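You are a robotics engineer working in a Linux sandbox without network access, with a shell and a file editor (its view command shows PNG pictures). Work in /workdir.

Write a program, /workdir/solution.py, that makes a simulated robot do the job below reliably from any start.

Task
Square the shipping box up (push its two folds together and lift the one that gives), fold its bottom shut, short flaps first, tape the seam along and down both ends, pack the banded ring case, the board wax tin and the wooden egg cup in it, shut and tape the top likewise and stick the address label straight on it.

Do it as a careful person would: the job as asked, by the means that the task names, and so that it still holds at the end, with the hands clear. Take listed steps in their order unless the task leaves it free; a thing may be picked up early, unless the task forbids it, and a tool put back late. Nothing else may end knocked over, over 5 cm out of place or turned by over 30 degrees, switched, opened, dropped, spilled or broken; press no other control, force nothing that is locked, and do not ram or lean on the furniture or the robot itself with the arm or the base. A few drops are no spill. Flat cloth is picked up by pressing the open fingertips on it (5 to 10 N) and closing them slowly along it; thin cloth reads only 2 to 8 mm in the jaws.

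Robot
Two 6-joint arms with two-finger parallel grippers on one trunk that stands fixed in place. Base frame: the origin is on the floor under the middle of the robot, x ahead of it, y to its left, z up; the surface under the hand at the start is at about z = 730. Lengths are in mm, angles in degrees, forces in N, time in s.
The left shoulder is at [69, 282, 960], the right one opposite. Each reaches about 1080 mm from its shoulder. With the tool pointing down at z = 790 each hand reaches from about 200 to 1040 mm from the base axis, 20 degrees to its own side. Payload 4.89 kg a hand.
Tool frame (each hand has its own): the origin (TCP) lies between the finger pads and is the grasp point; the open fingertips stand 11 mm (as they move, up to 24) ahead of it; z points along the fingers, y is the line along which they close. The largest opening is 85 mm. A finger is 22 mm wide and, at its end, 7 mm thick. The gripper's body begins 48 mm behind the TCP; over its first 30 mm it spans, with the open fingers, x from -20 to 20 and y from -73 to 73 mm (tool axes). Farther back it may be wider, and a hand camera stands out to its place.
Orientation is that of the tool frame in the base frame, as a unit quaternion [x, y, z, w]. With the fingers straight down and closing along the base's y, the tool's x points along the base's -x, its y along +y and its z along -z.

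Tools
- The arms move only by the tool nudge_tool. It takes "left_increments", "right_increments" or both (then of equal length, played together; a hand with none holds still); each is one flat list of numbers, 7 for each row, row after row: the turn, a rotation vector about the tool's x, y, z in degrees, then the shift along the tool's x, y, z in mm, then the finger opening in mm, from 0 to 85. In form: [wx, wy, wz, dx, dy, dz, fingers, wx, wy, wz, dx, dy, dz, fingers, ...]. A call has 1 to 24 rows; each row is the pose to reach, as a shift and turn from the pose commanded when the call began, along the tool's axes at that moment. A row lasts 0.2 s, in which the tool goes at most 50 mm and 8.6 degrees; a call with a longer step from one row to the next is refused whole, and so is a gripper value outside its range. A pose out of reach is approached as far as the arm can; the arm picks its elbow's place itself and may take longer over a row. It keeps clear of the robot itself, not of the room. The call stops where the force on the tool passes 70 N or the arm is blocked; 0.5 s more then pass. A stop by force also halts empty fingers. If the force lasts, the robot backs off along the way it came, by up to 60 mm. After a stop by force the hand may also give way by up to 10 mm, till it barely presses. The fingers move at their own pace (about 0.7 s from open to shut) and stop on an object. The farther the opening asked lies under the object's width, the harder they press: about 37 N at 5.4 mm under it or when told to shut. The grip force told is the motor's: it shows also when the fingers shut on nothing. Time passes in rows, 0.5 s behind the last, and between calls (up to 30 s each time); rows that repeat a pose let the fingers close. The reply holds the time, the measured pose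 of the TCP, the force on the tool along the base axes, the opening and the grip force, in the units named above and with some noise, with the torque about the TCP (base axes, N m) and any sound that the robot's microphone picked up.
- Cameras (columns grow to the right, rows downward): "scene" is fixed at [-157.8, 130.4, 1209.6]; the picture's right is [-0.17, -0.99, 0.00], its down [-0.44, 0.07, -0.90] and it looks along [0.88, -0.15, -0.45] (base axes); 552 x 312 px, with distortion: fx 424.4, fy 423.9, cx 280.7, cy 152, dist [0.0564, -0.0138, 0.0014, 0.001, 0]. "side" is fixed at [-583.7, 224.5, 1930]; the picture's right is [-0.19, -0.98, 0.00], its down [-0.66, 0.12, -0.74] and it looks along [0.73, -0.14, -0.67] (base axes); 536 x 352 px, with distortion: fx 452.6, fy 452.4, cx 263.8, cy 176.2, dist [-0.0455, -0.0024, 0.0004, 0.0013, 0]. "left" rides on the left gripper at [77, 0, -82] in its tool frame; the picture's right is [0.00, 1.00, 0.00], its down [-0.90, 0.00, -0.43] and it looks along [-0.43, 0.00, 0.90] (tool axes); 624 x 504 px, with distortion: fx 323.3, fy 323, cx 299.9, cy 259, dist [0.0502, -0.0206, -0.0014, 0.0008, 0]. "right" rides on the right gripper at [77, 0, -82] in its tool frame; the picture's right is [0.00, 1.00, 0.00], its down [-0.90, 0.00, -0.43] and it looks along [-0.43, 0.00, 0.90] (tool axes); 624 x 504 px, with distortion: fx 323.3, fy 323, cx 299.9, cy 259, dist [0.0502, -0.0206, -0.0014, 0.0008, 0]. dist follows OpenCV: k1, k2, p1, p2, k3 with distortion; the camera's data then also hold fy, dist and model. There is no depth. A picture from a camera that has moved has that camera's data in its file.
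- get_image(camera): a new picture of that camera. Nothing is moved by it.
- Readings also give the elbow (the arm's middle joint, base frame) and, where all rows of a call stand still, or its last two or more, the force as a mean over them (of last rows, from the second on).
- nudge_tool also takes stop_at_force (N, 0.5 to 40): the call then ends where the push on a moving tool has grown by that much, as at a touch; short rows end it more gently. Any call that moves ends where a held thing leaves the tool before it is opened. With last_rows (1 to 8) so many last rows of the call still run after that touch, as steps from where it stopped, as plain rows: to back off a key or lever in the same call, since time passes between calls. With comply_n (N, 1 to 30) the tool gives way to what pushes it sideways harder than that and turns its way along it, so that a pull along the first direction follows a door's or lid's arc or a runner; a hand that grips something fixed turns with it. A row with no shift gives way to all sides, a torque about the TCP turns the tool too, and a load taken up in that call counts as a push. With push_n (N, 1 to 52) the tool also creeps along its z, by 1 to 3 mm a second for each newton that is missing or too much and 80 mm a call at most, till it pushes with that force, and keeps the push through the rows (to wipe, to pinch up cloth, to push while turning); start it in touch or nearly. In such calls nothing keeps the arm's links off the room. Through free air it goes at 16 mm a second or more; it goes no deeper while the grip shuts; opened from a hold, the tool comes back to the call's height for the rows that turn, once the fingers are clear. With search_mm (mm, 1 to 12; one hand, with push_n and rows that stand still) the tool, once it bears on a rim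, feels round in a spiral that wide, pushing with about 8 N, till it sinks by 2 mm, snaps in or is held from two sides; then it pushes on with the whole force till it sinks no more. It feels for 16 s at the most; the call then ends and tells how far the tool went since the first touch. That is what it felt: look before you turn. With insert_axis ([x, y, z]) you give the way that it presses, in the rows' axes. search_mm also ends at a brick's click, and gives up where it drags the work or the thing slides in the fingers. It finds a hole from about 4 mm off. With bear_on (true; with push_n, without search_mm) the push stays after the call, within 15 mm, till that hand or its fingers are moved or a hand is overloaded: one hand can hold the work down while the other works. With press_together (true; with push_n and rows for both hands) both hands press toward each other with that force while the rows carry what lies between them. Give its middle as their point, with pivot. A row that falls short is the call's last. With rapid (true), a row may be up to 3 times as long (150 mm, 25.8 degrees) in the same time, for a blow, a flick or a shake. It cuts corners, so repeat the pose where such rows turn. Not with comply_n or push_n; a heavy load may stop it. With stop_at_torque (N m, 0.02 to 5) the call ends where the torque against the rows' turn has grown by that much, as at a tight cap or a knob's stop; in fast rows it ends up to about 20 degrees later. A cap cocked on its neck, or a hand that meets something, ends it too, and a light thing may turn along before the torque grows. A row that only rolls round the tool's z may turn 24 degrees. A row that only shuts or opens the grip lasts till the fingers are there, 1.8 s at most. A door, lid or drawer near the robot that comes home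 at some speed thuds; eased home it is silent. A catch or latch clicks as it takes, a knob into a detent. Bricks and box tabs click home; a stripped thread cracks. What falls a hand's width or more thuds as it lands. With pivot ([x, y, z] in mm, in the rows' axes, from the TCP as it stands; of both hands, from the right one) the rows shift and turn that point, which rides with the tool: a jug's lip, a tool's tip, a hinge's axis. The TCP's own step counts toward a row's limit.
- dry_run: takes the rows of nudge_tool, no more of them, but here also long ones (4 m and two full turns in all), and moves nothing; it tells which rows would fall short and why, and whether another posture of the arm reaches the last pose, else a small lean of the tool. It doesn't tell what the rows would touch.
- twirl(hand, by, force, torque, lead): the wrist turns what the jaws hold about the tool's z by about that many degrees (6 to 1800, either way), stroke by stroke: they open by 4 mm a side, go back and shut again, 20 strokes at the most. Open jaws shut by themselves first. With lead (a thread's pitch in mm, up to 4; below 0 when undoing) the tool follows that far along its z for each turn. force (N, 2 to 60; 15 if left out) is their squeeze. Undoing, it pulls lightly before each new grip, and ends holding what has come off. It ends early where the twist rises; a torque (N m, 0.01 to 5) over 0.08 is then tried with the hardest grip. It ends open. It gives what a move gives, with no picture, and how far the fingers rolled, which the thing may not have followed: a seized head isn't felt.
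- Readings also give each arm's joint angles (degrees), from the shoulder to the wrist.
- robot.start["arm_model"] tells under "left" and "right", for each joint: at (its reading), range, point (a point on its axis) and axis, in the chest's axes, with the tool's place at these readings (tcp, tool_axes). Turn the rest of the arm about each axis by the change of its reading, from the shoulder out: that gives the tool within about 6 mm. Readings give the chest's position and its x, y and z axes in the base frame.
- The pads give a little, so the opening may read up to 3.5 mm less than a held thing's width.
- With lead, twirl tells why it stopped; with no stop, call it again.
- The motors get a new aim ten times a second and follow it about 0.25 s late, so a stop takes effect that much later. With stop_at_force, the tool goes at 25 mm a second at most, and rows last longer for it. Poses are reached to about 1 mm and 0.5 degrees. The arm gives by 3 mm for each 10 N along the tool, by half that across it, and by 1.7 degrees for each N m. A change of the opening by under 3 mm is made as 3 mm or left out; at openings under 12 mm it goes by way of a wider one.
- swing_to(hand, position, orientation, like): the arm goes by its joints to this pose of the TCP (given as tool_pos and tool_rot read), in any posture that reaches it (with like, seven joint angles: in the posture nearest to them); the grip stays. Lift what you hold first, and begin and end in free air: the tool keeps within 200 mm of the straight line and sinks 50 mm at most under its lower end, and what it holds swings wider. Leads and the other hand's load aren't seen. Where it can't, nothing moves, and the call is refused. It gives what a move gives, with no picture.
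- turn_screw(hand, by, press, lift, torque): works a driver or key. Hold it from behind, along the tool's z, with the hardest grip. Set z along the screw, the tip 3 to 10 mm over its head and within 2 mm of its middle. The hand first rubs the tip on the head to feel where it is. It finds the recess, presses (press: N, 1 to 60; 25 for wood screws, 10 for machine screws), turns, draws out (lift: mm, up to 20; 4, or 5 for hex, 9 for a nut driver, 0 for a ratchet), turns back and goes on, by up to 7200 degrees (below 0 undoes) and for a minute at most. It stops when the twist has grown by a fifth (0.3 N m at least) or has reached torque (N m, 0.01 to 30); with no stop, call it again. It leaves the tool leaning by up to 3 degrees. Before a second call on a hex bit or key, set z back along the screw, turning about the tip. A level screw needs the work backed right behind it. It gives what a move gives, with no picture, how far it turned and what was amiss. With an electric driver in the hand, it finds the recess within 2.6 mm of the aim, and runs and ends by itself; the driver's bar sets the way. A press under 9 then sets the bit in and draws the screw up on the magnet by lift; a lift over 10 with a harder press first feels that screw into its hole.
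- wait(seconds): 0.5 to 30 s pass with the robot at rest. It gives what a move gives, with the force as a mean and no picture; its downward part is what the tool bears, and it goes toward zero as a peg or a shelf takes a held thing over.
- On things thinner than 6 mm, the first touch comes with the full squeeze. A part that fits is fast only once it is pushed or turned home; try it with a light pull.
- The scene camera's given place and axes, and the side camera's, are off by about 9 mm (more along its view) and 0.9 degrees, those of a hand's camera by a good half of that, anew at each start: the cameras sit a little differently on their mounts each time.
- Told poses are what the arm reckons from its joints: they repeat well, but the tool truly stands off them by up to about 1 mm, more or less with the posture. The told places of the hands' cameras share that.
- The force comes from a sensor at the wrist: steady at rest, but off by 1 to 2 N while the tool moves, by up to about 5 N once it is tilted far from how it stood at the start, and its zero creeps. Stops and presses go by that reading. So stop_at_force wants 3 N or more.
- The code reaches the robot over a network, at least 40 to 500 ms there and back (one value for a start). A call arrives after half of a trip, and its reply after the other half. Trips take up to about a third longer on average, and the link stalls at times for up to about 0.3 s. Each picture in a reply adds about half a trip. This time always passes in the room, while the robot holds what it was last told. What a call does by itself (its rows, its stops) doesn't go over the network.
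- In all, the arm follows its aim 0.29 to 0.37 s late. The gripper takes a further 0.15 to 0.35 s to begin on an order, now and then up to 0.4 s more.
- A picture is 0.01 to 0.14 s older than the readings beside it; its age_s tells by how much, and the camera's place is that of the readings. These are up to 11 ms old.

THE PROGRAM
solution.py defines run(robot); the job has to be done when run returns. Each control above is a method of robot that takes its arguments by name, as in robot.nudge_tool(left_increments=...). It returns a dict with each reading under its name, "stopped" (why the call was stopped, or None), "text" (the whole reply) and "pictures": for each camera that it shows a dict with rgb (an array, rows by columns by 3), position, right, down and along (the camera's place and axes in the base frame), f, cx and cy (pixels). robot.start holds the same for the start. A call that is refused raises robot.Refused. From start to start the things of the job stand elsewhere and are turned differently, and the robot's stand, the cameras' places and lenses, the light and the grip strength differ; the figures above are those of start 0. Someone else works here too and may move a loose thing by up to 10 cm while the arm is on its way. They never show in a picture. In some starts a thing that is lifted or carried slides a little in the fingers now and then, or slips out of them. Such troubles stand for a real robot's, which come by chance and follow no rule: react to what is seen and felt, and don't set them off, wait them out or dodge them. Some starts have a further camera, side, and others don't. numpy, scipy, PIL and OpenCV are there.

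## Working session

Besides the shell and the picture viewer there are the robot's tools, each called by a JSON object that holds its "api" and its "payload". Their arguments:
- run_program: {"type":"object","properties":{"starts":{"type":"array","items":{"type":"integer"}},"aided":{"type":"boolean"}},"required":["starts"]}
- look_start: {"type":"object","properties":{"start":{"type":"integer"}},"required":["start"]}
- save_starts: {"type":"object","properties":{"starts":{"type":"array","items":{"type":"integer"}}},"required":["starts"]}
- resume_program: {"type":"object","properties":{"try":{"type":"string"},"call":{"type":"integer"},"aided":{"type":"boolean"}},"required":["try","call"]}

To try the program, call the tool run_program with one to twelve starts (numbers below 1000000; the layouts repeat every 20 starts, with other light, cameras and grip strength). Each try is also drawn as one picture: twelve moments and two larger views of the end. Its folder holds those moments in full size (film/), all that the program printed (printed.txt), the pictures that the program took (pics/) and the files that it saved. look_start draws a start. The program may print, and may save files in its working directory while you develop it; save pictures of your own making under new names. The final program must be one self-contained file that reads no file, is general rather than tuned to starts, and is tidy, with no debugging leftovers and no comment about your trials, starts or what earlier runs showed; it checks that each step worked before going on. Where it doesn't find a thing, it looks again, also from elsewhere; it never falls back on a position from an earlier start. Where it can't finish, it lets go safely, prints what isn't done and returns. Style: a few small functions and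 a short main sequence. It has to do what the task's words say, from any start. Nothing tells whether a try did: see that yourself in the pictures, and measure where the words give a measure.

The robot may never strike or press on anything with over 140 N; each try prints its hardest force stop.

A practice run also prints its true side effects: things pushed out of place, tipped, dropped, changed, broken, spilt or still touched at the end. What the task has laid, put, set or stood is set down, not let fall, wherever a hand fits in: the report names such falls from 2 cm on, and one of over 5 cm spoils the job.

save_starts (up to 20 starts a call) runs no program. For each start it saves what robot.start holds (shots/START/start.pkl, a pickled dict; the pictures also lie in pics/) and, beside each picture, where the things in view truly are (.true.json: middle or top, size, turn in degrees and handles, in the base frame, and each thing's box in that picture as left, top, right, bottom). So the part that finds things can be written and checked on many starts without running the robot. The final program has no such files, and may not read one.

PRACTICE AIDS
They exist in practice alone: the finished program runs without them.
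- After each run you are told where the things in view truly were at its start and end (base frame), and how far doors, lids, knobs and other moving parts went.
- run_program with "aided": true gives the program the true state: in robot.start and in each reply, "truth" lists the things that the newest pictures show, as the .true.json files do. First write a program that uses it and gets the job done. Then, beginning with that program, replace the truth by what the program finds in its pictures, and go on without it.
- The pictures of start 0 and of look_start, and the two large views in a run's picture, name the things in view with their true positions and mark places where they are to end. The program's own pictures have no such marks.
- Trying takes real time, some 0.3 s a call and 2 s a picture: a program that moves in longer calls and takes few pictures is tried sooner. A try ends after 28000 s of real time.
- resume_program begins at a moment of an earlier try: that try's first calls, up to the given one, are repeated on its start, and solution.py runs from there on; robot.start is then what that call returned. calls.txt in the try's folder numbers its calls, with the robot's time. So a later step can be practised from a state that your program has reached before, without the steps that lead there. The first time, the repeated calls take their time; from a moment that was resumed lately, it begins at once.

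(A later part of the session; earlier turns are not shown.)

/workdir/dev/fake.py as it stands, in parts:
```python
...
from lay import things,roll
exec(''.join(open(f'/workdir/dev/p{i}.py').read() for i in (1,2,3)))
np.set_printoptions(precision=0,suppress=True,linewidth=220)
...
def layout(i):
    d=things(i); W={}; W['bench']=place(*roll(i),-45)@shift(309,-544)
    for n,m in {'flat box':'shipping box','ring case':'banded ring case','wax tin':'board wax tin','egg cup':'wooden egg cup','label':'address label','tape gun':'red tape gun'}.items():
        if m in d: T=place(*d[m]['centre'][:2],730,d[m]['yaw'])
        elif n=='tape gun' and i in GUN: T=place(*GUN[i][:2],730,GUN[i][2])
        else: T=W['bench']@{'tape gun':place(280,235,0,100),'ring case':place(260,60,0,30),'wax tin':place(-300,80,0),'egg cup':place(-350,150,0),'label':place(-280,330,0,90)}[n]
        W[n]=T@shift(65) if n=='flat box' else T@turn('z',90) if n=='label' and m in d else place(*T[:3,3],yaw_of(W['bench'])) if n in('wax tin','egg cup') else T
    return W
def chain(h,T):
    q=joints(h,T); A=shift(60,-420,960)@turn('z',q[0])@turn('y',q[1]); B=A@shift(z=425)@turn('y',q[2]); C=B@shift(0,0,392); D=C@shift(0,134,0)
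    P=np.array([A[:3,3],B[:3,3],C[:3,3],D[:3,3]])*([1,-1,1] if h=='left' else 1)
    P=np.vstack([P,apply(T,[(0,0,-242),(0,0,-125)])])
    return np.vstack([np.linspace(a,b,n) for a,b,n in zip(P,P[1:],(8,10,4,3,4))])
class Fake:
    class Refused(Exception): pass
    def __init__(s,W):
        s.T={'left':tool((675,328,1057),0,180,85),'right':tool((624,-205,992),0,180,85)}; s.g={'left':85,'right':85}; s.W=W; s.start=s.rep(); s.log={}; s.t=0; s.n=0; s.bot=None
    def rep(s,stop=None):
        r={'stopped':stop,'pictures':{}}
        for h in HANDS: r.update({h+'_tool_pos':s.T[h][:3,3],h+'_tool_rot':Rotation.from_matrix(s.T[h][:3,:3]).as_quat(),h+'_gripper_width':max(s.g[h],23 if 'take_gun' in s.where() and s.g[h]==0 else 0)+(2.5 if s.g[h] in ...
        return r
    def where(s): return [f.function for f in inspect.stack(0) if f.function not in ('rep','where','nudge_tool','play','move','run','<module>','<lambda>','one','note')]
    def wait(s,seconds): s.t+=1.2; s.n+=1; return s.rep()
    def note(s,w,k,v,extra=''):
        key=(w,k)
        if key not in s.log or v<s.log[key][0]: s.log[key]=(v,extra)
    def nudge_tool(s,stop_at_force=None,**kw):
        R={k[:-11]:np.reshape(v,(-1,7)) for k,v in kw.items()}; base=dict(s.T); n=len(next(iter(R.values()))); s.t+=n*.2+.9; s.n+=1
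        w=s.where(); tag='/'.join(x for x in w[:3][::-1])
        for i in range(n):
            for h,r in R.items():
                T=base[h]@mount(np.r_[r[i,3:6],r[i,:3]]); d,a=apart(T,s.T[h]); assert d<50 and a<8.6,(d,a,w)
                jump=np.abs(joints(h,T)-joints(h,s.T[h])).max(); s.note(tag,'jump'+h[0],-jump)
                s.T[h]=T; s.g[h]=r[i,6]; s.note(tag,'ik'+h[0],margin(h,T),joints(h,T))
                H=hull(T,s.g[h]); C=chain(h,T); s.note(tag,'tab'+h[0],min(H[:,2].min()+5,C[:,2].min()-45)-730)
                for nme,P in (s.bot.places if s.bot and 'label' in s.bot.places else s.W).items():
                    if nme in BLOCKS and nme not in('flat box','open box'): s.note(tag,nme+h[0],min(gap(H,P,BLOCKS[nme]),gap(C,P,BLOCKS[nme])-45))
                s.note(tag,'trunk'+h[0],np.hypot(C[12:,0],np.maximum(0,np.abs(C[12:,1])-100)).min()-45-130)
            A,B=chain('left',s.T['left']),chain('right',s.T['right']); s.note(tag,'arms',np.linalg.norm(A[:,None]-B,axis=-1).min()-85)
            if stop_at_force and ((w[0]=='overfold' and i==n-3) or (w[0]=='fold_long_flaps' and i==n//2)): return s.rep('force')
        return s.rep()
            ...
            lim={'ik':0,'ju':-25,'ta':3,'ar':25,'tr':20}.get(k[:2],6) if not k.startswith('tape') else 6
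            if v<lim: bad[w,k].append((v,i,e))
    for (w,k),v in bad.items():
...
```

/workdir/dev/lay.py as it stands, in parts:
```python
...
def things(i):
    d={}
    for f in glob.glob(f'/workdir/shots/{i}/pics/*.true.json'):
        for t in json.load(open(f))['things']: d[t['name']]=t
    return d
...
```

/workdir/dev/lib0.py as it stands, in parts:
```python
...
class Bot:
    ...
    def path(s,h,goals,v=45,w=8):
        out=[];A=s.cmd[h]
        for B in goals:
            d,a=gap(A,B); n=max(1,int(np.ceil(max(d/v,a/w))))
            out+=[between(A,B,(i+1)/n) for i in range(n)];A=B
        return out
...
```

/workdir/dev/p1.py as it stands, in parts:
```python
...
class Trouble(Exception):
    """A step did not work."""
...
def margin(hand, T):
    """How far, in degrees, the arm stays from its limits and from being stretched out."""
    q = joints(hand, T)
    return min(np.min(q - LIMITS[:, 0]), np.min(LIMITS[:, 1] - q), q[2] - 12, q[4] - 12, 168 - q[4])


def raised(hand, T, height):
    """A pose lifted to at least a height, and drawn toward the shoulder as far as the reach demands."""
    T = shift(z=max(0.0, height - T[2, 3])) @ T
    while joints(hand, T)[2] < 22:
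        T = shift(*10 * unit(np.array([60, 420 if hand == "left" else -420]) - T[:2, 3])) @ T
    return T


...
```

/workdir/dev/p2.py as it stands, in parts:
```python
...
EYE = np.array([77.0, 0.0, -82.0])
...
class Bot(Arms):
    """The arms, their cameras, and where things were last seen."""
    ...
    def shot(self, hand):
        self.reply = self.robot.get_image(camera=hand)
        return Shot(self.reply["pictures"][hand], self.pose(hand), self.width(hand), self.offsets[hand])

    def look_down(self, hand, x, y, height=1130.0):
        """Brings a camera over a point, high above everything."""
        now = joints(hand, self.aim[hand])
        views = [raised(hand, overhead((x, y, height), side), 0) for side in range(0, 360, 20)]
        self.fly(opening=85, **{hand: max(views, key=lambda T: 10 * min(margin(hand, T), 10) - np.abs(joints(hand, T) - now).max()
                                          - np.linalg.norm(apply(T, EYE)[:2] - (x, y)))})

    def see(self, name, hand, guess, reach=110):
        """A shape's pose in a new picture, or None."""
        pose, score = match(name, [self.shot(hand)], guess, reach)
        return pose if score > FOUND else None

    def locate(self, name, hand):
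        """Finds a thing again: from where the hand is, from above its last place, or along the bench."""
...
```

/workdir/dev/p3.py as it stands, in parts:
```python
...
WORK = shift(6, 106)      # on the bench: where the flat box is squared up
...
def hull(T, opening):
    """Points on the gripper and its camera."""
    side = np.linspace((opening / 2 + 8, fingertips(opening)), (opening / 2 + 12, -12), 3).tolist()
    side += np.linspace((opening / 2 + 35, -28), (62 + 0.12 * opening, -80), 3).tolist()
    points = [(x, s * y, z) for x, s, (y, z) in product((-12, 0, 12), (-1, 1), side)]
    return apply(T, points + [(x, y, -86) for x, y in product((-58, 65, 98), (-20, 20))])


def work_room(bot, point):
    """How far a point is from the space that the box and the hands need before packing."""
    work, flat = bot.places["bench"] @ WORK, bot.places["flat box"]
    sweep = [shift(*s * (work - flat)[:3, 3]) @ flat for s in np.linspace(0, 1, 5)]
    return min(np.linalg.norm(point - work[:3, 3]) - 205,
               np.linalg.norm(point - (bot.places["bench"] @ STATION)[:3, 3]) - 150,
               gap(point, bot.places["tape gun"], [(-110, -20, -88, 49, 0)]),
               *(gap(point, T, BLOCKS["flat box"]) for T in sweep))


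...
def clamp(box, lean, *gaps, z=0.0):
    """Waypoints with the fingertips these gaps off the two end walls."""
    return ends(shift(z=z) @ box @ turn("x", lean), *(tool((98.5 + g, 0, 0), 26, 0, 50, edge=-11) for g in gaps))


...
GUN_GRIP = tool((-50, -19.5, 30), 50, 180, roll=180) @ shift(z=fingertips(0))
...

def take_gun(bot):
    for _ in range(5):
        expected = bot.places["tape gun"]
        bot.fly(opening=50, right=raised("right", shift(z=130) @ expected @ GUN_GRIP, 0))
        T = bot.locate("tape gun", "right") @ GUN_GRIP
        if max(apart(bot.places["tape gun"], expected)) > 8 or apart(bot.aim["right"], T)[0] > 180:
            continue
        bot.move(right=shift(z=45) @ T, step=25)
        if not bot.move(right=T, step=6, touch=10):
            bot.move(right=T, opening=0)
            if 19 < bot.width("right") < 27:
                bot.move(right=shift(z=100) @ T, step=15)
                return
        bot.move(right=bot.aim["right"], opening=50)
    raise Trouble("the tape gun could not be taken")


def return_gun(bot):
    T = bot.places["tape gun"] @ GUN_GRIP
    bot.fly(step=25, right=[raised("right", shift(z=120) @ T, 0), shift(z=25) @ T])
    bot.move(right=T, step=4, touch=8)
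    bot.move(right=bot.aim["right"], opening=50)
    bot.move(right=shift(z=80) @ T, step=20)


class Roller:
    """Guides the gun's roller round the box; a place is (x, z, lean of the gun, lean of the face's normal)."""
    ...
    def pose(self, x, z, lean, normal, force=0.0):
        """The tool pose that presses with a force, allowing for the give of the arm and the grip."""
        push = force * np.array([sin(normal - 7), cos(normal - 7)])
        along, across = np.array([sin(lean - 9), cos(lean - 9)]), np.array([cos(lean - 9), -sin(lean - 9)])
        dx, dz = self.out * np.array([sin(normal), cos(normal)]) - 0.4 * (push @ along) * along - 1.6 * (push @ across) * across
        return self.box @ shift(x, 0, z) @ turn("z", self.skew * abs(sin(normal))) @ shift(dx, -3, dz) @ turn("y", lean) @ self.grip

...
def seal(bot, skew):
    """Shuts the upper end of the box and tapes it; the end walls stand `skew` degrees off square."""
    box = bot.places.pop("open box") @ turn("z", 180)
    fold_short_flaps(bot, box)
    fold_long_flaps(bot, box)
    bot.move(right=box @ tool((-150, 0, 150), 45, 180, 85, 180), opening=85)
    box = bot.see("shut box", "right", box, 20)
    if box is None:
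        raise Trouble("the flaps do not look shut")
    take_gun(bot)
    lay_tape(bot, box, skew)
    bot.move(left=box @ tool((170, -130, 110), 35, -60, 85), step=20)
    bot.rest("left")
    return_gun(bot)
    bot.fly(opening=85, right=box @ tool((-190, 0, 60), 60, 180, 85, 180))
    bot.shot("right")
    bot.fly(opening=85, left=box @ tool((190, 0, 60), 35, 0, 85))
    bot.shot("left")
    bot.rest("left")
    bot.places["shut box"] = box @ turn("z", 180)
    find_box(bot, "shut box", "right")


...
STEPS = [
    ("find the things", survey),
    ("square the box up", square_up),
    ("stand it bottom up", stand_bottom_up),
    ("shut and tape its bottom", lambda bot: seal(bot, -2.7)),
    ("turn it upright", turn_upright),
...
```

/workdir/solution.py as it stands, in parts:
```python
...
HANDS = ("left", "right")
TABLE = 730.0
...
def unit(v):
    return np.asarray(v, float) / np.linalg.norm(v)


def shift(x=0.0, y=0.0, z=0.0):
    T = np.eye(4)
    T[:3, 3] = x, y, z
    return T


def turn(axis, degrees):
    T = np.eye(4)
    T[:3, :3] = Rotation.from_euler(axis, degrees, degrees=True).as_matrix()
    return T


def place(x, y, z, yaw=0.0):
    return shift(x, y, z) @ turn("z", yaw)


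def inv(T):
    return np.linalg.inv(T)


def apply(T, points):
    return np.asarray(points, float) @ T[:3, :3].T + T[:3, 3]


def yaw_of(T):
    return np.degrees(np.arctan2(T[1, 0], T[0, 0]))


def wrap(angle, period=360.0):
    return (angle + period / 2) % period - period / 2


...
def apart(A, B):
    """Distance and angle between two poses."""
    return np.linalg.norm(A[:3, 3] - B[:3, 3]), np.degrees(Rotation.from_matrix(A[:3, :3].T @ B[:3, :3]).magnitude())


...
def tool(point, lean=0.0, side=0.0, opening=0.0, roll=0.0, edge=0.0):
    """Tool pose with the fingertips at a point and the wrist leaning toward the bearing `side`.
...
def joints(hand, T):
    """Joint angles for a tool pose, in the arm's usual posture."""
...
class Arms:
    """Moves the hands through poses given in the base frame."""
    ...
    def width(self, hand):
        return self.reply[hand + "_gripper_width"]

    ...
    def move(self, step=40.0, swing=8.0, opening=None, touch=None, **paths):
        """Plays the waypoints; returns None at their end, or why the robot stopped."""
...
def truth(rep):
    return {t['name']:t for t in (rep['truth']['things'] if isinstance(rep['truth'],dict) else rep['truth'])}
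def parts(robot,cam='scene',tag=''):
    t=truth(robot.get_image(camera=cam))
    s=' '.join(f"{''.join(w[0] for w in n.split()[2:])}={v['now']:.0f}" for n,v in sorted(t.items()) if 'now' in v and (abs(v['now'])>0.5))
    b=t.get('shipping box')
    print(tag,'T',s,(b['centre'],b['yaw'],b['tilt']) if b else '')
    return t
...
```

View /workdir/start0/pics/000_side.png

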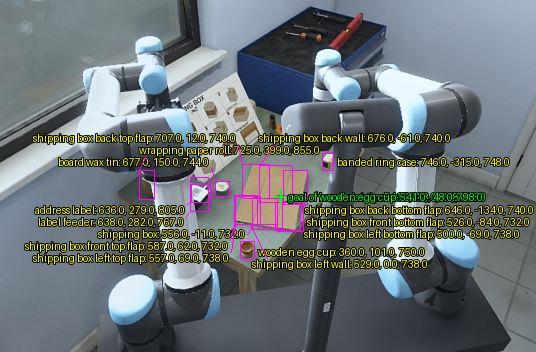

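```bash
cd /workdir && python - <<'E'
import re
p=open('dev/p2.py').read()
old=p[p.index('    def look_down(self'):p.index('    def see(self')]
new='''    def look(self, hand, target, offset):
        """Brings a camera to an offset from a point and aims it there, turned as suits the arm."""
        eye, now = np.add(target, offset), joints(hand, self.aim[hand])
        sight = place(*eye, np.degrees(np.arctan2(offset[1], offset[0]))) @ turn("y", np.degrees(np.arccos(unit(offset)[2])) + 180)
        views = [raised(hand, sight @ turn("z", roll) @ turn("y", 14) @ shift(*-EYE), 0) for roll in range(0, 360, 20)]
        self.fly(opening=85, **{hand: max(views, key=lambda T: 10 * min(margin(hand, T), 10) - np.abs(joints(hand, T) - now).max()
                                          - np.linalg.norm(apply(T, EYE) - eye))})

    def look_down(self, hand, x, y, height=1130.0):
        self.look(hand, (x, y, TABLE), (0, 0, height - TABLE))

'''
p=p.replace(old,new); open('dev/p2.py','w').write(p)
p=open('dev/p3.py').read()
p=p.replace('''    bot.move(right=box @ tool((-150, 0, 150), 45, 180, 85, 180), opening=85)
''','''    bot.look("right", box[:3, 3], box[:3, :3] @ (-170, 60, 300))
''')
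p=p.replace('''    bot.fly(opening=85, right=box @ tool((-190, 0, 60), 60, 180, 85, 180))
    bot.shot("right")
    bot.fly(opening=85, left=box @ tool((190, 0, 60), 35, 0, 85))
    bot.shot("left")
''','''    bot.look("right", apply(box, (-98, 0, 15)), box[:3, :3] @ (-170, 60, 175))
    bot.shot("right")
    bot.look("left", apply(box, (98, 0, 15)), box[:3, :3] @ (170, 60, 175))
    bot.shot("left")
''')
old=p[p.index('def take_gun'):p.index('def return_gun')]
new='''def take_gun(bot):
    """Takes the gun by the top of its handle; if that is too far, first draws it nearer by the handle's end."""
    for _ in range(6):
        expected = bot.places["tape gun"]
        bot.fly(opening=50, right=raised("right", shift(z=130) @ expected @ GUN_GRIP, 0))
        gun = bot.locate("tape gun", "right")
        back = next((b for b in (0, 30, 50, 70) if margin("right", gun @ shift(-b) @ GUN_GRIP) > 2), 90)
        T = gun @ shift(-back) @ GUN_GRIP
        if max(apart(gun, expected)) > 8 or apart(bot.aim["right"], T)[0] > 220:
            continue
        bot.move(right=raised("right", shift(z=45) @ T, 0), step=25)
        if not bot.move(right=T, step=6, touch=10):
            bot.move(right=T, opening=0)
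            if back:
                bot.places["tape gun"] = shift(-0.7 * back) @ gun
                bot.move(right=shift(-0.7 * back) @ T, step=6)
            elif 19 < bot.width("right") < 27:
                bot.move(right=raised("right", shift(z=100) @ T, 0), step=15)
                return
        bot.move(right=bot.aim["right"], opening=50)
    raise Trouble("the tape gun could not be taken")


'''
p=p.replace(old,new)
p=p.replace('''    bot.fly(step=25, right=[raised("right", shift(z=120) @ T, 0), shift(z=25) @ T])
    bot.move(right=T, step=4, touch=8)
    bot.move(right=bot.aim["right"], opening=50)
    bot.move(right=shift(z=80) @ T, step=20)''','''    bot.fly(step=25, right=[raised("right", shift(z=z) @ T, 0) for z in (120, 25)])
    bot.move(right=T, step=4, touch=8)
    bot.move(right=bot.aim["right"], opening=50)
    bot.move(right=raised("right", shift(z=80) @ T, 0), step=20)''')
open('dev/p3.py','w').write(p)
E
cat > dev/wrap.py <<'E'


# ================================================================ development wrapper
import sys, pickle, base64, traceback
np.set_printoptions(precision=1, suppress=True, linewidth=200)
class _Spy:
    def __init__(s, r): s.r, s.start, s.Refused, s.n, s.t, s.truth, s.pics = r, r.start, r.Refused, BASECALL, 0, {}, 0
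    def __getattr__(s, name):
        def call(**kw):
            s.n += 1
            rep = getattr(s.r, name)(**kw); s.t = rep.get('t', 0)
            if 'truth' in rep:
                T = rep['truth']; s.truth.update({t['name']: t for t in (T['things'] if isinstance(T, dict) else T)})
            f = [np.linalg.norm(rep[h + '_wrist_force']) for h in HANDS]
            snd = rep.get('sound') or rep.get('sounds')
            if rep.get('stopped') or max(f) > 25 or snd:
                log(_where(), 'STOP' if rep.get('stopped') else 'force', str(rep.get('stopped'))[:70], np.array(f), snd or '')
            return rep
        return call
def _where():
    f, out = sys._getframe(2), []
    while f:
        if f.f_code.co_name not in ('call', 'play', 'move', 'run', '_run', '<lambda>', '_match', '<module>', 'wrapped', '<listcomp>', '<genexpr>') and f.f_globals is globals(): out.append(f'{f.f_code.co_name}:{f.f_lineno}')
        f = f.f_back
    return '<'.join(out[:2])
_LOG = open('log.txt', 'w')
def log(*a):
    print(f'[{SPY.n} {SPY.t:.0f}s]', *a, file=_LOG, flush=True)
_m0 = match
def _match(name, shots, guess, reach):
    T, s = _m0(name, shots, guess, reach)
    log('match', name, f'{s:.2f}', T[:3, 3], f'{yaw_of(T):.1f}', 'off', (inv(guess) @ T)[:2, 3], f'{wrap(yaw_of(T) - yaw_of(guess)):.1f}')
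    return T, s
match = _match
def _trace(name, result=False):
    f = globals()[name]
    def wrapped(bot, *a, **k):
        log('>', name, *[x for x in a if np.isscalar(x)])
        r = f(bot, *a, **k)
        if result: log('<', name, r)
        return r
    globals()[name] = wrapped
for _n in TRACE: _trace(_n.rstrip('!'), _n.endswith('!'))
_s0 = Bot.shot
def _shot(bot, hand):
    s = _s0(bot, hand)
    KEEP.append(dict(n=SPY.n, where=_where(), hand=hand, pose=bot.pose(hand), width=bot.width(hand), offsets=bot.offsets[hand], places=dict(bot.places),
                     picture={**bot.reply['pictures'][hand], 'rgb': cv2.imencode('.png', s.rgb)[1]}, truth=dict(SPY.truth)))
    if SPY.truth and 'shipping box' in SPY.truth:
        b = SPY.truth['shipping box']
        log('  pic', len(KEEP) - 1, 'T', b['centre'], b['yaw'], b['tilt'], ' '.join(f"{''.join(w[0] for w in n.split()[2:])}={v['now']:.0f}" for n, v in sorted(SPY.truth.items()) if 'now' in v and abs(v['now']) > 0.5))
    else: log('  pic', len(KEEP) - 1)
    return s
Bot.shot = _shot
_f0 = Arms.feel
def _feel(bot, hand):
    F = _f0(bot, hand); log('  feel', hand, F, _where()); return F
Arms.feel = _feel
KEEP = []
_run = run
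def run(robot):
    global SPY
    SPY = _Spy(robot)
    init = Bot.__init__
    def new(bot, r):
        init(bot, r)
        if STATE: bot.__dict__.update(pickle.loads(base64.b64decode(STATE)))
    Bot.__init__ = new
    def mark(k, name, f):
        def step(bot):
            print(k, SPY.n, base64.b64encode(pickle.dumps({a: v for a, v in bot.__dict__.items() if a not in ('robot', 'reply')})).decode(), file=open('states.txt', 'a'), flush=True)
            log('=====', k, name)
            try: f(bot)
            except Exception as e:
                log('FAILED', repr(e), ' '.join(f'{x.name}:{x.lineno}' for x in traceback.extract_tb(e.__traceback__))); raise
        return name, step
    STEPS[:] = [mark(k, *s) for k, s in enumerate(STEPS)][FIRST:LAST]
    try: _run(SPY)
    finally:
        pickle.dump(KEEP, open('shots.pkl', 'wb')); print(f'calls {SPY.n}, {SPY.t:.0f} s')
E
cat > dev/build.py <<'E'
"""build.py [plain] | [last N] [from RUN STEP] [extra FILE]"""
import sys,glob,re
a=sys.argv[1:]; src=''.join(open(f'/workdir/dev/p{i}.py').read()+'\n'*(i<3 and not open(f'/workdir/dev/p{i}.py').read().endswith('\n\n\n')) for i in (1,2,3))
if 'plain' not in a:
    first,state,call=0,'',0; last=int(a[a.index('last')+1])+1 if 'last' in a else None
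    if 'from' in a:
        run,first=a[a.index('from')+1],int(a[a.index('from')+2]); d=glob.glob(f'/workdir/runs/{run}*')[0]
        for l in open(glob.glob(d+'/**/states.txt',recursive=True)[0]):
            k,n,s=l.split()
            if int(k)==first: state,call=s,int(n)
        print('resume',d.split('/')[-1],call)
    if 'extra' in a: src+='\n'+open(a[a.index('extra')+1]).read()
    names=[n for n in open('/workdir/dev/trace.txt').read().split() if re.search(rf'^def {n.rstrip("!")}\(',src,re.M)]
    src+=f'\nFIRST,LAST,BASECALL,STATE,TRACE={first},{last},{call},{state!r},{names}\n'+open('/workdir/dev/wrap.py').read()
compile(src,'solution.py','exec'); open('/workdir/solution.py','w').write(src)
E
echo "park pick put! inside! drag_flat turn_flat raise_fold overfold lean_of_walls! tip_over line_up fold_short_flaps fold_long_flaps take_gun return_gun lay_tape peel_label" > dev/trace.txt
python dev/build.py && (time OMP_NUM_THREADS=1 python dev/fake.py) 2>&1 | cut -c1-190
```

```text
The box is packed, taped and labelled.
0 t=960 calls=360 ase:r14/50>[-340.  240.] drag turn-22
The box is packed, taped and labelled.
2 t=969 calls=362 ase:r0/50>[-340.  180.] drag turn36
The box is packed, taped and labelled.
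4 t=970 calls=362 ase:r14/50>[-325.  165.] drag turn23
The box is packed, taped and labelled.
6 t=971 calls=367 cup:l15/46>[-362.   38.] ase:r14/50>[-340.  150.] drag
The box is packed, taped and labelled.
9 t=995 calls=376 ase:r14/50>[-340.   60.] tin:l14/56>[-357.  178.] drag turn-27
The box is packed, taped and labelled.
11 t=969 calls=369 ase:r14/50>[260.  60.] tin:l14/56>[-252.   43.] drag
The box is packed, taped and labelled.
13 t=963 calls=362 ase:r14/50>[-340.  180.] drag turn14
The box is packed, taped and labelled.
15 t=958 calls=359 ase:r13/76>[-340.  195.] drag turn-27
The box is packed, taped and labelled.
18 t=994 calls=372 cup:r15/46>[-362.   38.] ase:r11/76>[-340.  150.] drag turn-86
The box is packed, taped and labelled.
1 t=961 calls=361 tin:r14/56>[-267.  148.] drag turn17
The box is packed, taped and labelled.
3 t=952 calls=362 ase:r14/50>[-325.  180.] tin:r14/56>[-267.   43.] drag
The box is packed, taped and labelled.
5 t=967 calls=361 ase:r14/50>[-160.  315.] drag turn-26
The box is packed, taped and labelled.
7 t=940 calls=349 drag turn15
The box is packed, taped and labelled.
8 t=966 calls=356 drag turn89 turn75
The box is packed, taped and labelled.
10 t=997 calls=379 tin:r14/56>[-357.  163.] ase:r14/50>[-160.  315.] drag turn21
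The box is packed, taped and labelled.
12 t=961 calls=359 ase:r14/50>[-340.   60.] drag turn37
The box is packed, taped and labelled.
14 t=973 calls=368 tin:l14/56>[-357.   43.] ase:r14/50>[-280.  135.] drag
The box is packed, taped and labelled.
16 t=940 calls=347 drag turn-35
The box is packed, taped and labelled.
19 t=935 calls=350 ase:r14/50>[-340.  210.] drag
multiprocessing.pool.RemoteTraceback: 
"""
Traceback (most recent call last):
  File "/workdir/dev/fake.py", line 78, in one
    WORLD=W or layout(i); FAKE=Fake(dict(WORLD)); EV=[]; run(FAKE)
                                                         ~~~^^^^^^
  File "<string>", line 1017, in run
  File "<string>", line 615, in pack
  File "/workdir/dev/fake.py", line 75, in park
    g=best_grip(b,n,False); _p(b,n); EV.append(f"{n[-3:]}:{g[1][0]}{g[0]:.0f}/{g[4]}>{(inv(b.places['bench'])@b.places[n])[:2,3]}")
                            ~~^^^^^
  File "<string>", line 583, in park
  File "<string>", line 583, in <lambda>
  File "<string>", line 479, in work_room
KeyError: 'flat box'
"""

The above exception was the direct cause of the following exception:

Traceback (most recent call last):
  File "/workdir/dev/fake.py", line 83, in <module>
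    with Pool(2) as p: logs=p.map(one,ids,1)
                            ~~~~~^^^^^^^^^^^
KeyError: 'flat box'

real	1m38.174s
user	3m11.870s
sys	0m0.571s
```

```bash
cd /workdir && python - <<'E'
p=open('dev/p3.py').read()
p=p.replace('''    work, flat = bot.places["bench"] @ WORK, bot.places["flat box"]
''','''    work = bot.places["bench"] @ WORK
    flat = bot.places.get("flat box", work)
''')
open('dev/p3.py','w').write(p)
E
python dev/build.py && (OMP_NUM_THREADS=1 python dev/fake.py) 2>&1 | grep -v "^The box\| calls=" | cut -c1-170
```

```text
park/park/pick                                    ring caser  n=15 worst 6 @0  [0, 3, 4, 5, 6, 9, 10, 11]
square_up/overfold/fly                            arms        n=15 worst -26 @15  [0, 2, 4, 5, 7, 9, 10, 11]
mapstar/square_up/overfold                        tabl        n=20 worst -6 @6  [0, 1, 2, 3, 4, 5, 6, 7]
mapstar/seal/take_gun                             tape gunr   n=20 worst 0 @0  [0, 1, 2, 3, 4, 5, 6, 7]
lay_tape/land/roll                                trunkr      n=14 worst -81 @15  [0, 1, 2, 4, 6, 8, 9, 11]
seal/lay_tape/roll                                trunkr      n=19 worst -138 @15  [0, 1, 2, 3, 4, 5, 6, 7]
seal/return_gun/fly                               tape gunr   n=20 worst 0 @0  [0, 1, 2, 3, 4, 5, 6, 7]
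seal/return_gun/fly                               trunkr      n=19 worst -138 @15  [0, 1, 2, 3, 4, 5, 6, 7]
mapstar/seal/return_gun                           tape gunr   n=20 worst 0 @0  [0, 1, 2, 3, 4, 5, 6, 7]
turn_upright/tip_over/carry                       benchl      n=20 worst -35 @15  [0, 1, 2, 3, 4, 5, 6, 7]
mapstar/pack/pick                                 ring caser  n=20 worst 6 @11  [0, 1, 2, 3, 4, 5, 6, 7]
mapstar/pack/pick                                 wax tinl    n=16 worst 0 @13  [0, 3, 4, 5, 6, 7, 8, 9]
mapstar/pack/pick                                 egg cupl    n=16 worst 0 @5  [0, 1, 3, 5, 6, 7, 8, 10]
mapstar/stick_label/peel_label                    labell      n=20 worst 0 @0  [0, 1, 2, 3, 4, 5, 6, 7]
park/park/put                                     wax tinr    n=1 worst 0 @1  [1]
mapstar/seal/take_gun                             ring caser  n=1 worst 5 @1  [1]
mapstar/seal/return_gun                           ring caser  n=1 worst 5 @1  [1]
turn_upright/tip_over/carry                       labell      n=19 worst 1 @11  [1, 2, 3, 4, 5, 6, 7, 8]
park/park/pick                                    tape gunr   n=1 worst 0 @2  [2]
lean_of_walls/rest/fly                            arms        n=8 worst -10 @15  [2, 4, 5, 10, 11, 13, 15, 16]
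tip_over/carry/fly                                ikr         n=3 worst -5 @15 [-23.  16. 110. 111.  32. 180.] [2, 4, 15]
stand_bottom_up/tip_over/carry                    ikr         n=3 worst -5 @15 [-23.  27. 115. 128.  32. 180.] [2, 4, 15]
turn_upright/tip_over/carry                       ikr         n=3 worst -5 @15 [-23.  29. 119. 134.  32. 180.] [2, 4, 15]
park/park/pick                                    wax tinr    n=2 worst 1 @3  [3, 10]
park/park/pick                                    egg cupl    n=1 worst 2 @6  [6]
park/park/pick                                    wax tinl    n=3 worst 1 @14  [9, 11, 14]
park/park/put                                     wax tinl    n=1 worst 0 @11  [11]
turn_upright/line_up/carry                        labell      n=1 worst 5 @11  [11]
mapstar/pack/pick                                 benchl      n=1 worst 5 @12  [12]
pack/put/fly                                      benchl      n=1 worst 5 @12  [12]
tip_over/carry/fly                                trunkl      n=2 worst 3 @13  [13, 15]
stand_bottom_up/tip_over/carry                    trunkl      n=1 worst 19 @13  [13]
turn_upright/tip_over/carry                       trunkl      n=2 worst 3 @13  [13, 15]
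turn_upright/tip_over/carry                       ring casel  n=1 worst 2 @14  [14]
stand_bottom_up/tip_over/carry                    jumpr       n=1 worst -360 @15  [15]
line_up/carry/fly                                 benchl      n=1 worst 6 @15  [15]
turn_upright/tip_over/carry                       jumpr       n=1 worst -360 @15  [15]
turn_flat/turn_flat/m                             ikl         n=1 worst -3 @16 [  24.   81.    9.   90.   90. -111.] [16]
park/park/put                                     ring caser  n=1 worst 1 @17  [17]
park/park/pick                                    egg cupr    n=1 worst 3 @18  [18]
```

{"api": "run_program", "payload": {"starts": [7], "aided": true}}

```text
start 7: the program crashed; ended at 7 s after 5 calls; force stops 0; side effects: none; picture: runs/044_start7/film.png
truly, at the start (base frame, mm): shipping box middle [640.0, 17.0, 732.0], turned -60.0 degrees; banded ring case middle [872.0, -371.0, 748.0], turned -71.0 degrees; shipping box inside top [606.0, -3.0, 798.0], turned -60.0 degrees; board wax tin middle [480.0, 115.0, 744.0], turned 84.0 degrees; wooden egg cup middle [539.0, 216.0, 750.0], turned 129.0 degrees; address label middle [680.0, 264.0, 805.0], turned -22.0 degrees; label feeder middle [681.0, 267.0, 767.0], turned -22.0 degrees; shipping box back bottom flap middle [637.0, -135.0, 740.0], turned to 0.0 degrees (shut 90.0, open 0.0); shipping box right bottom flap middle [656.0, -159.0, 734.0], turned to -0.0 degrees (shut 90.0, open 0.0); shipping box left wall middle [625.0, 43.0, 738.0], turned to 2.0 degrees (shut 90.0, open 0.0); shipping box left bottom flap middle [560.0, 5.0, 738.0], turned to 0.0 degrees (shut 90.0, open 0.0); shipping box left top flap middle [690.0, 81.0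, 738.0], turned to 0.0 degrees (shut 90.0, open 0.0); shipping box back wall middle [705.0, -95.0, 740.0], turned to 178.0 degrees (shut 90.0, open 0.0); shipping box right wall middle [721.0, -122.0, 734.0], turned to 2.0 degrees (shut 90.0, open 0.0); shipping box front bottom flap middle [572.0, -23.0, 732.0], turned to 0.0 degrees (shut 90.0, open 0.0); shipping box front top flap middle [708.0, 57.0, 732.0], turned to 0.0 degrees (shut 90.0, open 0.0)
truly, at the end (base frame, mm): shipping box middle [640.0, 17.0, 732.0], turned -60.0 degrees; banded ring case middle [872.0, -371.0, 748.0], turned -71.0 degrees; shipping box inside top [606.0, -3.0, 798.0], turned -60.0 degrees; board wax tin middle [480.0, 115.0, 744.0], turned 84.0 degrees; wooden egg cup middle [539.0, 216.0, 750.0], turned 129.0 degrees; address label middle [680.0, 264.0, 805.0], turned -22.0 degrees; label feeder middle [681.0, 267.0, 767.0], turned -22.0 degrees; shipping box left top flap middle [690.0, 81.0, 738.0], turned to 0.0 degrees (shut 90.0, open 0.0); shipping box left wall middle [625.0, 43.0, 738.0], turned to 2.0 degrees (shut 90.0, open 0.0); shipping box front top flap middle [708.0, 57.0, 732.0], turned to 0.0 degrees (shut 90.0, open 0.0); shipping box left bottom flap middle [560.0, 5.0, 738.0], turned to 0.0 degrees (shut 90.0, open 0.0); shipping box front bottom flap middle [572.0, -23.0, 732.0], turned to 0.0 degrees (shut 90.0, open 0.0); wrapping paper roll middle [796.0, 399.0, 855.0], turned -45.0 degrees; shipping box back top flap middle [774.0, -56.0, 740.0], turned to 0.0 degrees (shut 90.0, open 0.0); shipping box back wall middle [705.0, -95.0, 740.0], turned to 178.0 degrees (shut 90.0, open 0.0); shipping box back bottom flap middle [637.0, -135.0, 740.0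], turned to 0.0 degrees (shut 90.0, open 0.0)
truly, parts that move: shipping box back bottom flap turns from 90 (shut) to 0 (open) degrees: 0 at the start, 0 to 0 on the way, 0 at the end; shipping box right bottom flap turns from 90 (shut) to 0 (open) degrees: -0 at the start, -0 to -0 on the way, -0 at the end; shipping box left wall turns from 90 (shut) to 0 (open) degrees: 2 at the start, 2 to 2 on the way, 2 at the end; shipping box left bottom flap turns from 90 (shut) to 0 (open) degrees: 0 at the start, 0 to 0 on the way, 0 at the end; shipping box left top flap turns from 90 (shut) to 0 (open) degrees: 0 at the start, 0 to 0 on the way, 0 at the end; shipping box back wall turns from 90 (shut) to 0 (open) degrees: 178 at the start, 178 to 178 on the way, 178 at the end; shipping box right wall turns from 90 (shut) to 0 (open) degrees: 2 at the start, 2 to 2 on the way, 2 at the end; shipping box front bottom flap turns from 90 (shut) to 0 (open) degrees: 0 at the start, 0 to 0 on the way, 0 at the end
calls 5, 0 s
Traceback (most recent call last):
  File "solution.py", line 1104, in run
    try: _run(SPY)
         ~~~~^^^^^
  File "solution.py", line 1018, in run
    step(bot)
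    ~~~~^^^^^
  File "solution.py", line 1099, in step
    try: f(bot)
         ~^^^^^
  File "solution.py", line 497, in survey
    shots.append(bot.shot(hand))
                 ~~~~~~~~^^^^^^
  File "solution.py", line 1072, in _shot
    s = _s0(bot, hand)
  File "solution.py", line 406, in shot
    self.reply = self.robot.get_image(camera=hand)
                 ~~~~~~~~~~~~~~~~~~~~^^^^^^^^^^^^^
  File "solution.py", line 1040, in call
    f = [np.linalg.norm(rep[h + '_wrist_force']) for h in HANDS]
                        ~~~^^^^^^^^^^^^^^^^^^^^
KeyError: 'left_wrist_force'
```

```bash
cd /workdir && cat > tmp/f1.py <<'E'
import sys; sys.path.insert(0,'/workdir/dev')
from fake import *
for i in range(20):
    W=layout(i); S=W['bench']@STATION
    print(i,W['bench'][:2,3],S[:2,3],end=' | ')
    for z in (111.5,47):
        r=Roller(None,S@shift(z=z)@turn('z',180),0)
        T=r.pose(225,-12,55,90); print(T[:3,3],apply(T,(0,0,-242)),end=' ')
    print(joints('right',T))
r=Roller(None,np.eye(4),0)
for p in [(-110.5,-12,-25,-90),(-94,59,8,0),(94,59,30,0),(110.5,-12,63,90),(225,-12,55,90)]:
    T=r.pose(*p); print(p,T[:3,3],T[:3,2]*100,apply(T,(0,0,-242)))
E
python tmp/f1.py; ls runs/038_start7 runs/038_start7/film; cat runs/044_start7/calls.txt | cut -c1-200
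```

```text
0 [ 559. -204.] [575. -82.] | [318. 176. 965.] [ 100.  173. 1071.] [318. 176. 900.] [ 100.  173. 1007.] [ 73.  41. 106. 178. 149. -12.]
1 [ 594. -168.] [610. -46.] | [353. 212. 965.] [ 135.  209. 1071.] [353. 212. 900.] [ 135.  209. 1007.] [ 71.  45.  98. 177. 148. -15.]
2 [ 594. -310.] [ 610. -188.] | [353.  70. 965.] [ 135.   67. 1071.] [353.  70. 900.] [ 135.   67. 1007.] [ 65.  36. 122. 199. 144. -23.]
3 [ 630. -133.] [646. -11.] | [389. 247. 965.] [ 171.  244. 1071.] [389. 247. 900.] [ 171.  244. 1007.] [ 69.  49.  90. 176. 147. -18.]
4 [ 594. -310.] [ 610. -188.] | [353.  70. 965.] [ 135.   67. 1071.] [353.  70. 900.] [ 135.   67. 1007.] [ 65.  36. 122. 199. 144. -23.]
5 [ 630. -274.] [ 646. -152.] | [389. 106. 965.] [ 171.  103. 1071.] [389. 106. 900.] [ 171.  103. 1007.] [ 63.  39. 114. 196. 143. -25.]
6 [ 594. -168.] [610. -46.] | [353. 212. 965.] [ 135.  209. 1071.] [353. 212. 900.] [ 135.  209. 1007.] [ 71.  45.  98. 177. 148. -15.]
7 [ 630. -204.] [646. -82.] | [389. 176. 965.] [ 171.  173. 1071.] [389. 176. 900.] [ 171.  173. 1007.] [ 67.  44. 103. 186. 145. -21.]
8 [ 594. -168.] [610. -46.] | [353. 212. 965.] [ 135.  209. 1071.] [353. 212. 900.] [ 135.  209. 1007.] [ 71.  45.  98. 177. 148. -15.]
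9 [ 559. -204.] [575. -82.] | [318. 176. 965.] [ 100.  173. 1071.] [318. 176. 900.] [ 100.  173. 1007.] [ 73.  41. 106. 178. 149. -12.]
10 [ 700. -204.] [716. -82.] | [459. 176. 965.] [ 241.  173. 1071.] [459. 176. 900.] [ 241.  173. 1007.] [ 61.  46.  98. 190. 141. -29.]
11 [ 559. -274.] [ 575. -152.] | [318. 106. 965.] [ 100.  103. 1071.] [318. 106. 900.] [ 100.  103. 1007.] [ 71.  37. 117. 189. 148. -15.]
12 [ 559. -204.] [575. -82.] | [318. 176. 965.] [ 100.  173. 1071.] [318. 176. 900.] [ 100.  173. 1007.] [ 73.  41. 106. 178. 149. -12.]
13 [ 524. -239.] [ 540. -117.] | [283. 141. 965.] [  65.  138. 1071.] [283. 141. 900.] [  65.  138. 1007.] [ 76.  37. 113. 178. 150.  -7.]
14 [ 630. -204.] [646. -82.] | [389. 176. 965.] [ 171.  173. 1071.] [389. 176. 900.] [ 171.  173. 1007.] [ 67.  44. 103. 186. 145. -21.]
15 [ 523. -310.] [ 539. -188.] | [282.  70. 965.] [  64.   67. 1071.] [282.  70. 900.] [  64.   67. 1007.] [ 74.  33. 124. 188. 149. -11.]
16 [ 665. -239.] [ 681. -117.] | [424. 141. 965.] [ 206.  138. 1071.] [424. 141. 900.] [ 206.  138. 1007.] [ 62.  43. 106. 194. 142. -27.]
17 [ 559. -204.] [575. -82.] | [318. 176. 965.] [ 100.  173. 1071.] [318. 176. 900.] [ 100.  173. 1007.] [ 73.  41. 106. 178. 149. -12.]
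18 [ 559. -204.] [575. -82.] | [318. 176. 965.] [ 100.  173. 1071.] [318. 176. 900.] [ 100.  173. 1007.] [ 73.  41. 106. 178. 149. -12.]
19 [ 594. -168.] [610. -46.] | [353. 212. 965.] [ 135.  209. 1071.] [353. 212. 900.] [ 135.  209. 1007.] [ 71.  45.  98. 177. 148. -15.]
(-110.5, -12, -25, -90) [-220.    0.  148.] [ 32. -64. -69.] [-298.  156.  316.]
(-94, 59, 8, 0) [-98.  -0. 253.] [-11. -64. -76.] [-72. 156. 437.]
(94, 59, 30, 0) [163.   0. 240.] [-38. -64. -66.] [256. 156. 401.]
(110.5, -12, 63, 90) [267.  -0. 103.] [-68. -64. -35.] [432. 156. 187.]
(225, -12, 55, 90) [364.   0. 123.] [-63. -64. -44.] [516. 156. 230.]
runs/038_start7:
calls.txt
film
film.png
pics
printed.txt
solution.py

runs/038_start7/film:
00_521s.png
01_578s.png
02_644s.png
03_682s.png
04_695s.png
05_705s.png
06_711s.png
07_717s.png
08_732s.png
09_780s.png
10_824s.png
11_863s.png
1 1.5 s nudge_tool
2 3.6 s nudge_tool
3 4.5 s nudge_tool
4 7.1 s nudge_tool
5 7.2 s get_image
```

```bash
cd /workdir && cat > tmp/f2.py <<'E'
import sys; sys.path.insert(0,'/workdir/dev')
from fake import *
seen=set()
for i in range(20):
    W=layout(i); d=things(i); s=f'{i} '
    for n in ('packing leaflet','wrapping paper roll','label feeder'):
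        if n in d:
            t=d[n]; s+=f" {n.split()[-1]} {apply(inv(W['bench']),t['centre'])} {t['yaw']+45:.0f}"
            if n not in seen: print(t); seen.add(n)
    print(s)
print(set(k for i in range(20) for k in things(i)))
E
python tmp/f2.py | cut -c1-250
```

```text
{'name': 'wrapping paper roll', 'centre': [725.0, 399.0, 855.0], 'size': [92.0, 92.0, 250.0], 'yaw': -45.0, 'tilt': 0, 'foot_top_z': [730.0, 980.0], 'box': [320, 170, 485, 369]}
{'name': 'label feeder', 'centre': [638.0, 282.0, 767.0], 'size': [120.0, 118.0, 75.0], 'yaw': -40.0, 'tilt': 0, 'foot_top_z': [730.0, 805.0], 'box': [180, 57, 336, 221]}
0  roll [-309.  544.  125.] 0 feeder [-288.  400.   37.] 5
1  roll [-309.  544.  125.] 0 feeder [-308.  300.   37.] 12
2  roll [-309.  544.  125.] 0 feeder [-283.  393.   37.] -6
{'name': 'packing leaflet', 'centre': [982.0, 204.0, 863.0], 'size': [420.0, 193.0, 265.0], 'yaw': -45.0, 'tilt': 0, 'foot_top_z': [730.0, 995.0], 'box': [151, 249, 468, 520]}
3  leaflet [ 11. 487. 133.] 0 roll [-309.  544.  125.] 0 feeder [-274.  345.   37.] 0
4  roll [-309.  544.  125.] 0 feeder [-300.  320.   37.] -13
5  roll [-309.  544.  125.] 0 feeder [-299.  316.   37.] -4
6  leaflet [ 11. 488. 133.] 0 roll [-309.  544.  125.] 0 feeder [-274.  345.   37.] 0
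7  feeder [-297.  369.   37.] 23
8  leaflet [ 11. 488. 133.] 0 roll [-309.  544.  125.] 0 feeder [-274.  345.   37.] 0
9  roll [-309.  544.  125.] 0 feeder [-320.  359.   37.] -1
10  roll [-309.  544.  125.] 0 feeder [-300.  314.   37.] 0
11  roll [-309.  544.  125.] 0 feeder [-265.  248.   37.] -6
12  leaflet [-18. 525. 133.] 5 roll [-309.  544.  125.] 0 feeder [-296.  323.   37.] -10
13  leaflet [  9. 517. 133.] 3 roll [-309.  544.  125.] 0 feeder [-282.  388.   37.] 2
14  roll [-309.  544.  125.] 0 feeder [-274.  345.   37.] 0
15  roll [-309.  544.  125.] 0 feeder [-284.  350.   37.] -1
16  roll [-309.  544.  125.] 0 feeder [-305.  361.   37.] 7
17  leaflet [ 13. 499. 133.] 0 roll [-309.  544.  125.] 0 feeder [-283.  376.   37.] -3
18  roll [-309.  544.  125.] 0 feeder [-250.  292.   37.] 3
19  roll [-309.  544.  125.] 0 feeder [-293.  355.   37.] 3
{'shipping box right bottom flap', 'shipping box left bottom flap', 'label feeder', 'wrapping paper roll', 'wooden egg cup', 'shipping box inside', 'shipping box left wall', 'shipping box back wall', 'shipping box right top flap', 'shipping box', 'ba
```

```bash
cd /workdir && python - <<'E'
p=open('dev/fake.py').read()
old=p[p.index('def chain'):p.index('class Fake')]
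new='''def chain(h,T):
    q=joints(h,T); A=shift(60,-420,960)@turn('z',q[0])@turn('y',q[1]); B=A@shift(z=425)@turn('y',q[2]); C=B@shift(0,0,392); D=C@shift(0,134,0)
    P=np.array([apply(A,(0,160,0)),apply(B,(0,160,0)),apply(B,(0,-20,0)),apply(C,(0,-20,0)),D[:3,3]])*([1,-1,1] if h=='left' else 1)
    P=np.vstack([P,apply(T,[(0,0,-242),(0,0,-125)])])
    return np.vstack([np.linspace(a,b,n) for a,b,n in zip(P,P[1:],(10,4,10,4,3,4))])
TRUE=dict(BLOCKS,bench=[(-240,240,385,600,60),(-240,240,405,600,130),(-240,240,430,600,265),(-355,-263,498,590,250)])
'''
p=p.replace(old,new).replace("min(gap(H,P,BLOCKS[nme]),gap(C,P,BLOCKS[nme])-45)","min(gap(H,P,TRUE[nme]),gap(C,P,TRUE[nme])-45)")
p=p.replace("np.hypot(C[12:,0],np.maximum(0,np.abs(C[12:,1])-100)).min()-45-130","gap(C[14:],np.eye(4),[(-300,190,-600,600,800)])-45")
p=p.replace("if v<lim: bad","if v<lim and not(k[:4] in('tape','labe') and any(x in w for x in('_gun','peel'))) and not(k[:3] in('rin','wax','egg') and any(x in w for x in('pick','put'))): bad")
open('dev/fake.py','w').write(p)
p=open('dev/p2.py').read()
p=p.replace('''        self.reply = self.robot.get_image(camera=hand)
''','''        self.reply = {**self.reply, **self.robot.get_image(camera=hand)}
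''')
open('dev/p2.py','w').write(p)
p=open('dev/wrap.py').read()
p=p.replace("rep[h + '_wrist_force']","rep.get(h + '_wrist_force', 0)")
open('dev/wrap.py','w').write(p)
E
cat > tmp/f3.py <<'E'
import sys; sys.path.insert(0,'/workdir/dev')
from fake import *
for i in (15,2,13,11,3,1,10,7):
    W=layout(i)
    for dx in (0,40):
      s=f'{i} dx{dx} '
      for yaw in range(-95,-44,10):
        spot=place(*(W['bench']@STATION@shift(dx))[:3,3],yaw); m=c=f=a=999
        for z,ang,g in [(140,0,0),(140,30,0),(140,60,0),(140,90,0),(68,0,30),(111,0,30),(160,0,30),(49,90,0),(49,90,30),(68,90,30)]:
            P=clamp(spot@shift(z=z)@turn('x',-ang),55,g); C={}
            for h in HANDS:
                T=P[h][0]; m=min(m,margin(h,T)); C[h]=chain(h,T); H=hull(T,50)
                c=min(c,gap(C[h],W['bench'],TRUE['bench'])-45); f=min(f,gap(C[h],W['label'],TRUE['label'])-45,gap(H,W['label'],TRUE['label']))
        s+=f' | {yaw}: m{m:.0f} b{c:.0f} f{f:.0f}'
      print(s)
E
python tmp/f3.py
```

```text
15 dx0  | -95: m6 b-21 f3 | -85: m12 b1 f1 | -75: m18 b24 f1 | -65: m19 b58 f29 | -55: m8 b94 f35 | -45: m-5 b127 f62
15 dx40  | -95: m11 b-28 f5 | -85: m16 b-17 f8 | -75: m21 b14 f4 | -65: m19 b46 f34 | -55: m5 b76 f58 | -45: m-4 b108 f72
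2 dx0  | -95: m18 b-17 f11 | -85: m24 b5 f4 | -75: m24 b30 f38 | -65: m20 b65 f61 | -55: m14 b103 f77 | -45: m-0 b138 f103
2 dx40  | -95: m23 b-26 f35 | -85: m28 b-14 f24 | -75: m23 b20 f36 | -65: m20 b52 f76 | -55: m11 b84 f89 | -45: m-3 b118 f98
13 dx0  | -95: m9 b-10 f4 | -85: m14 b17 f1 | -75: m20 b44 f32 | -65: m22 b78 f54 | -55: m20 b117 f75 | -45: m9 b153 f101
13 dx40  | -95: m13 b-23 f32 | -85: m18 b-8 f24 | -75: m23 b31 f34 | -65: m21 b64 f70 | -55: m19 b96 f85 | -45: m5 b130 f107
11 dx0  | -95: m13 b-13 f0 | -85: m19 b11 f1 | -75: m24 b37 f1 | -65: m21 b71 f0 | -55: m19 b110 f0 | -45: m4 b145 f0
11 dx40  | -95: m17 b-25 f0 | -85: m23 b-11 f3 | -75: m24 b25 f1 | -65: m20 b58 f1 | -55: m15 b90 f0 | -45: m1 b123 f0
3 dx0  | -95: m33 b3 f1 | -85: m34 b22 f1 | -75: m33 b45 f1 | -65: m26 b79 f22 | -55: m4 b120 f30 | -45: m-12 b154 f56
3 dx40  | -95: m35 b-16 f3 | -85: m39 b8 f1 | -75: m34 b45 f1 | -65: m16 b75 f29 | -55: m-12 b114 f47 | -45: m-12 b154 f64
1 dx0  | -95: m25 b-1 f3 | -85: m29 b22 f1 | -75: m32 b45 f1 | -65: m28 b79 f1 | -55: m23 b120 f13 | -45: m15 b154 f23
1 dx40  | -95: m27 b-18 f3 | -85: m32 b3 f3 | -75: m33 b45 f1 | -65: m26 b75 f1 | -55: m21 b114 f28 | -45: m0 b154 f40
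10 dx0  | -95: m23 b-3 f3 | -85: m37 b22 f1 | -75: m20 b45 f1 | -65: m-12 b79 f1 | -55: m-12 b120 f21 | -45: m-12 b154 f30
10 dx40  | -95: m-3 b-19 f3 | -85: m27 b1 f3 | -75: m3 b45 f1 | -65: m-12 b75 f1 | -55: m-12 b114 f39 | -45: m-12 b154 f51
7 dx0  | -95: m28 b-4 f2 | -85: m33 b22 f1 | -75: m32 b45 f8 | -65: m26 b79 f47 | -55: m19 b120 f62 | -45: m-12 b154 f84
7 dx40  | -95: m31 b-19 f23 | -85: m36 b-1 f20 | -75: m30 b45 f24 | -65: m24 b75 f50 | -55: m5 b114 f78 | -45: m-12 b152 f99
```

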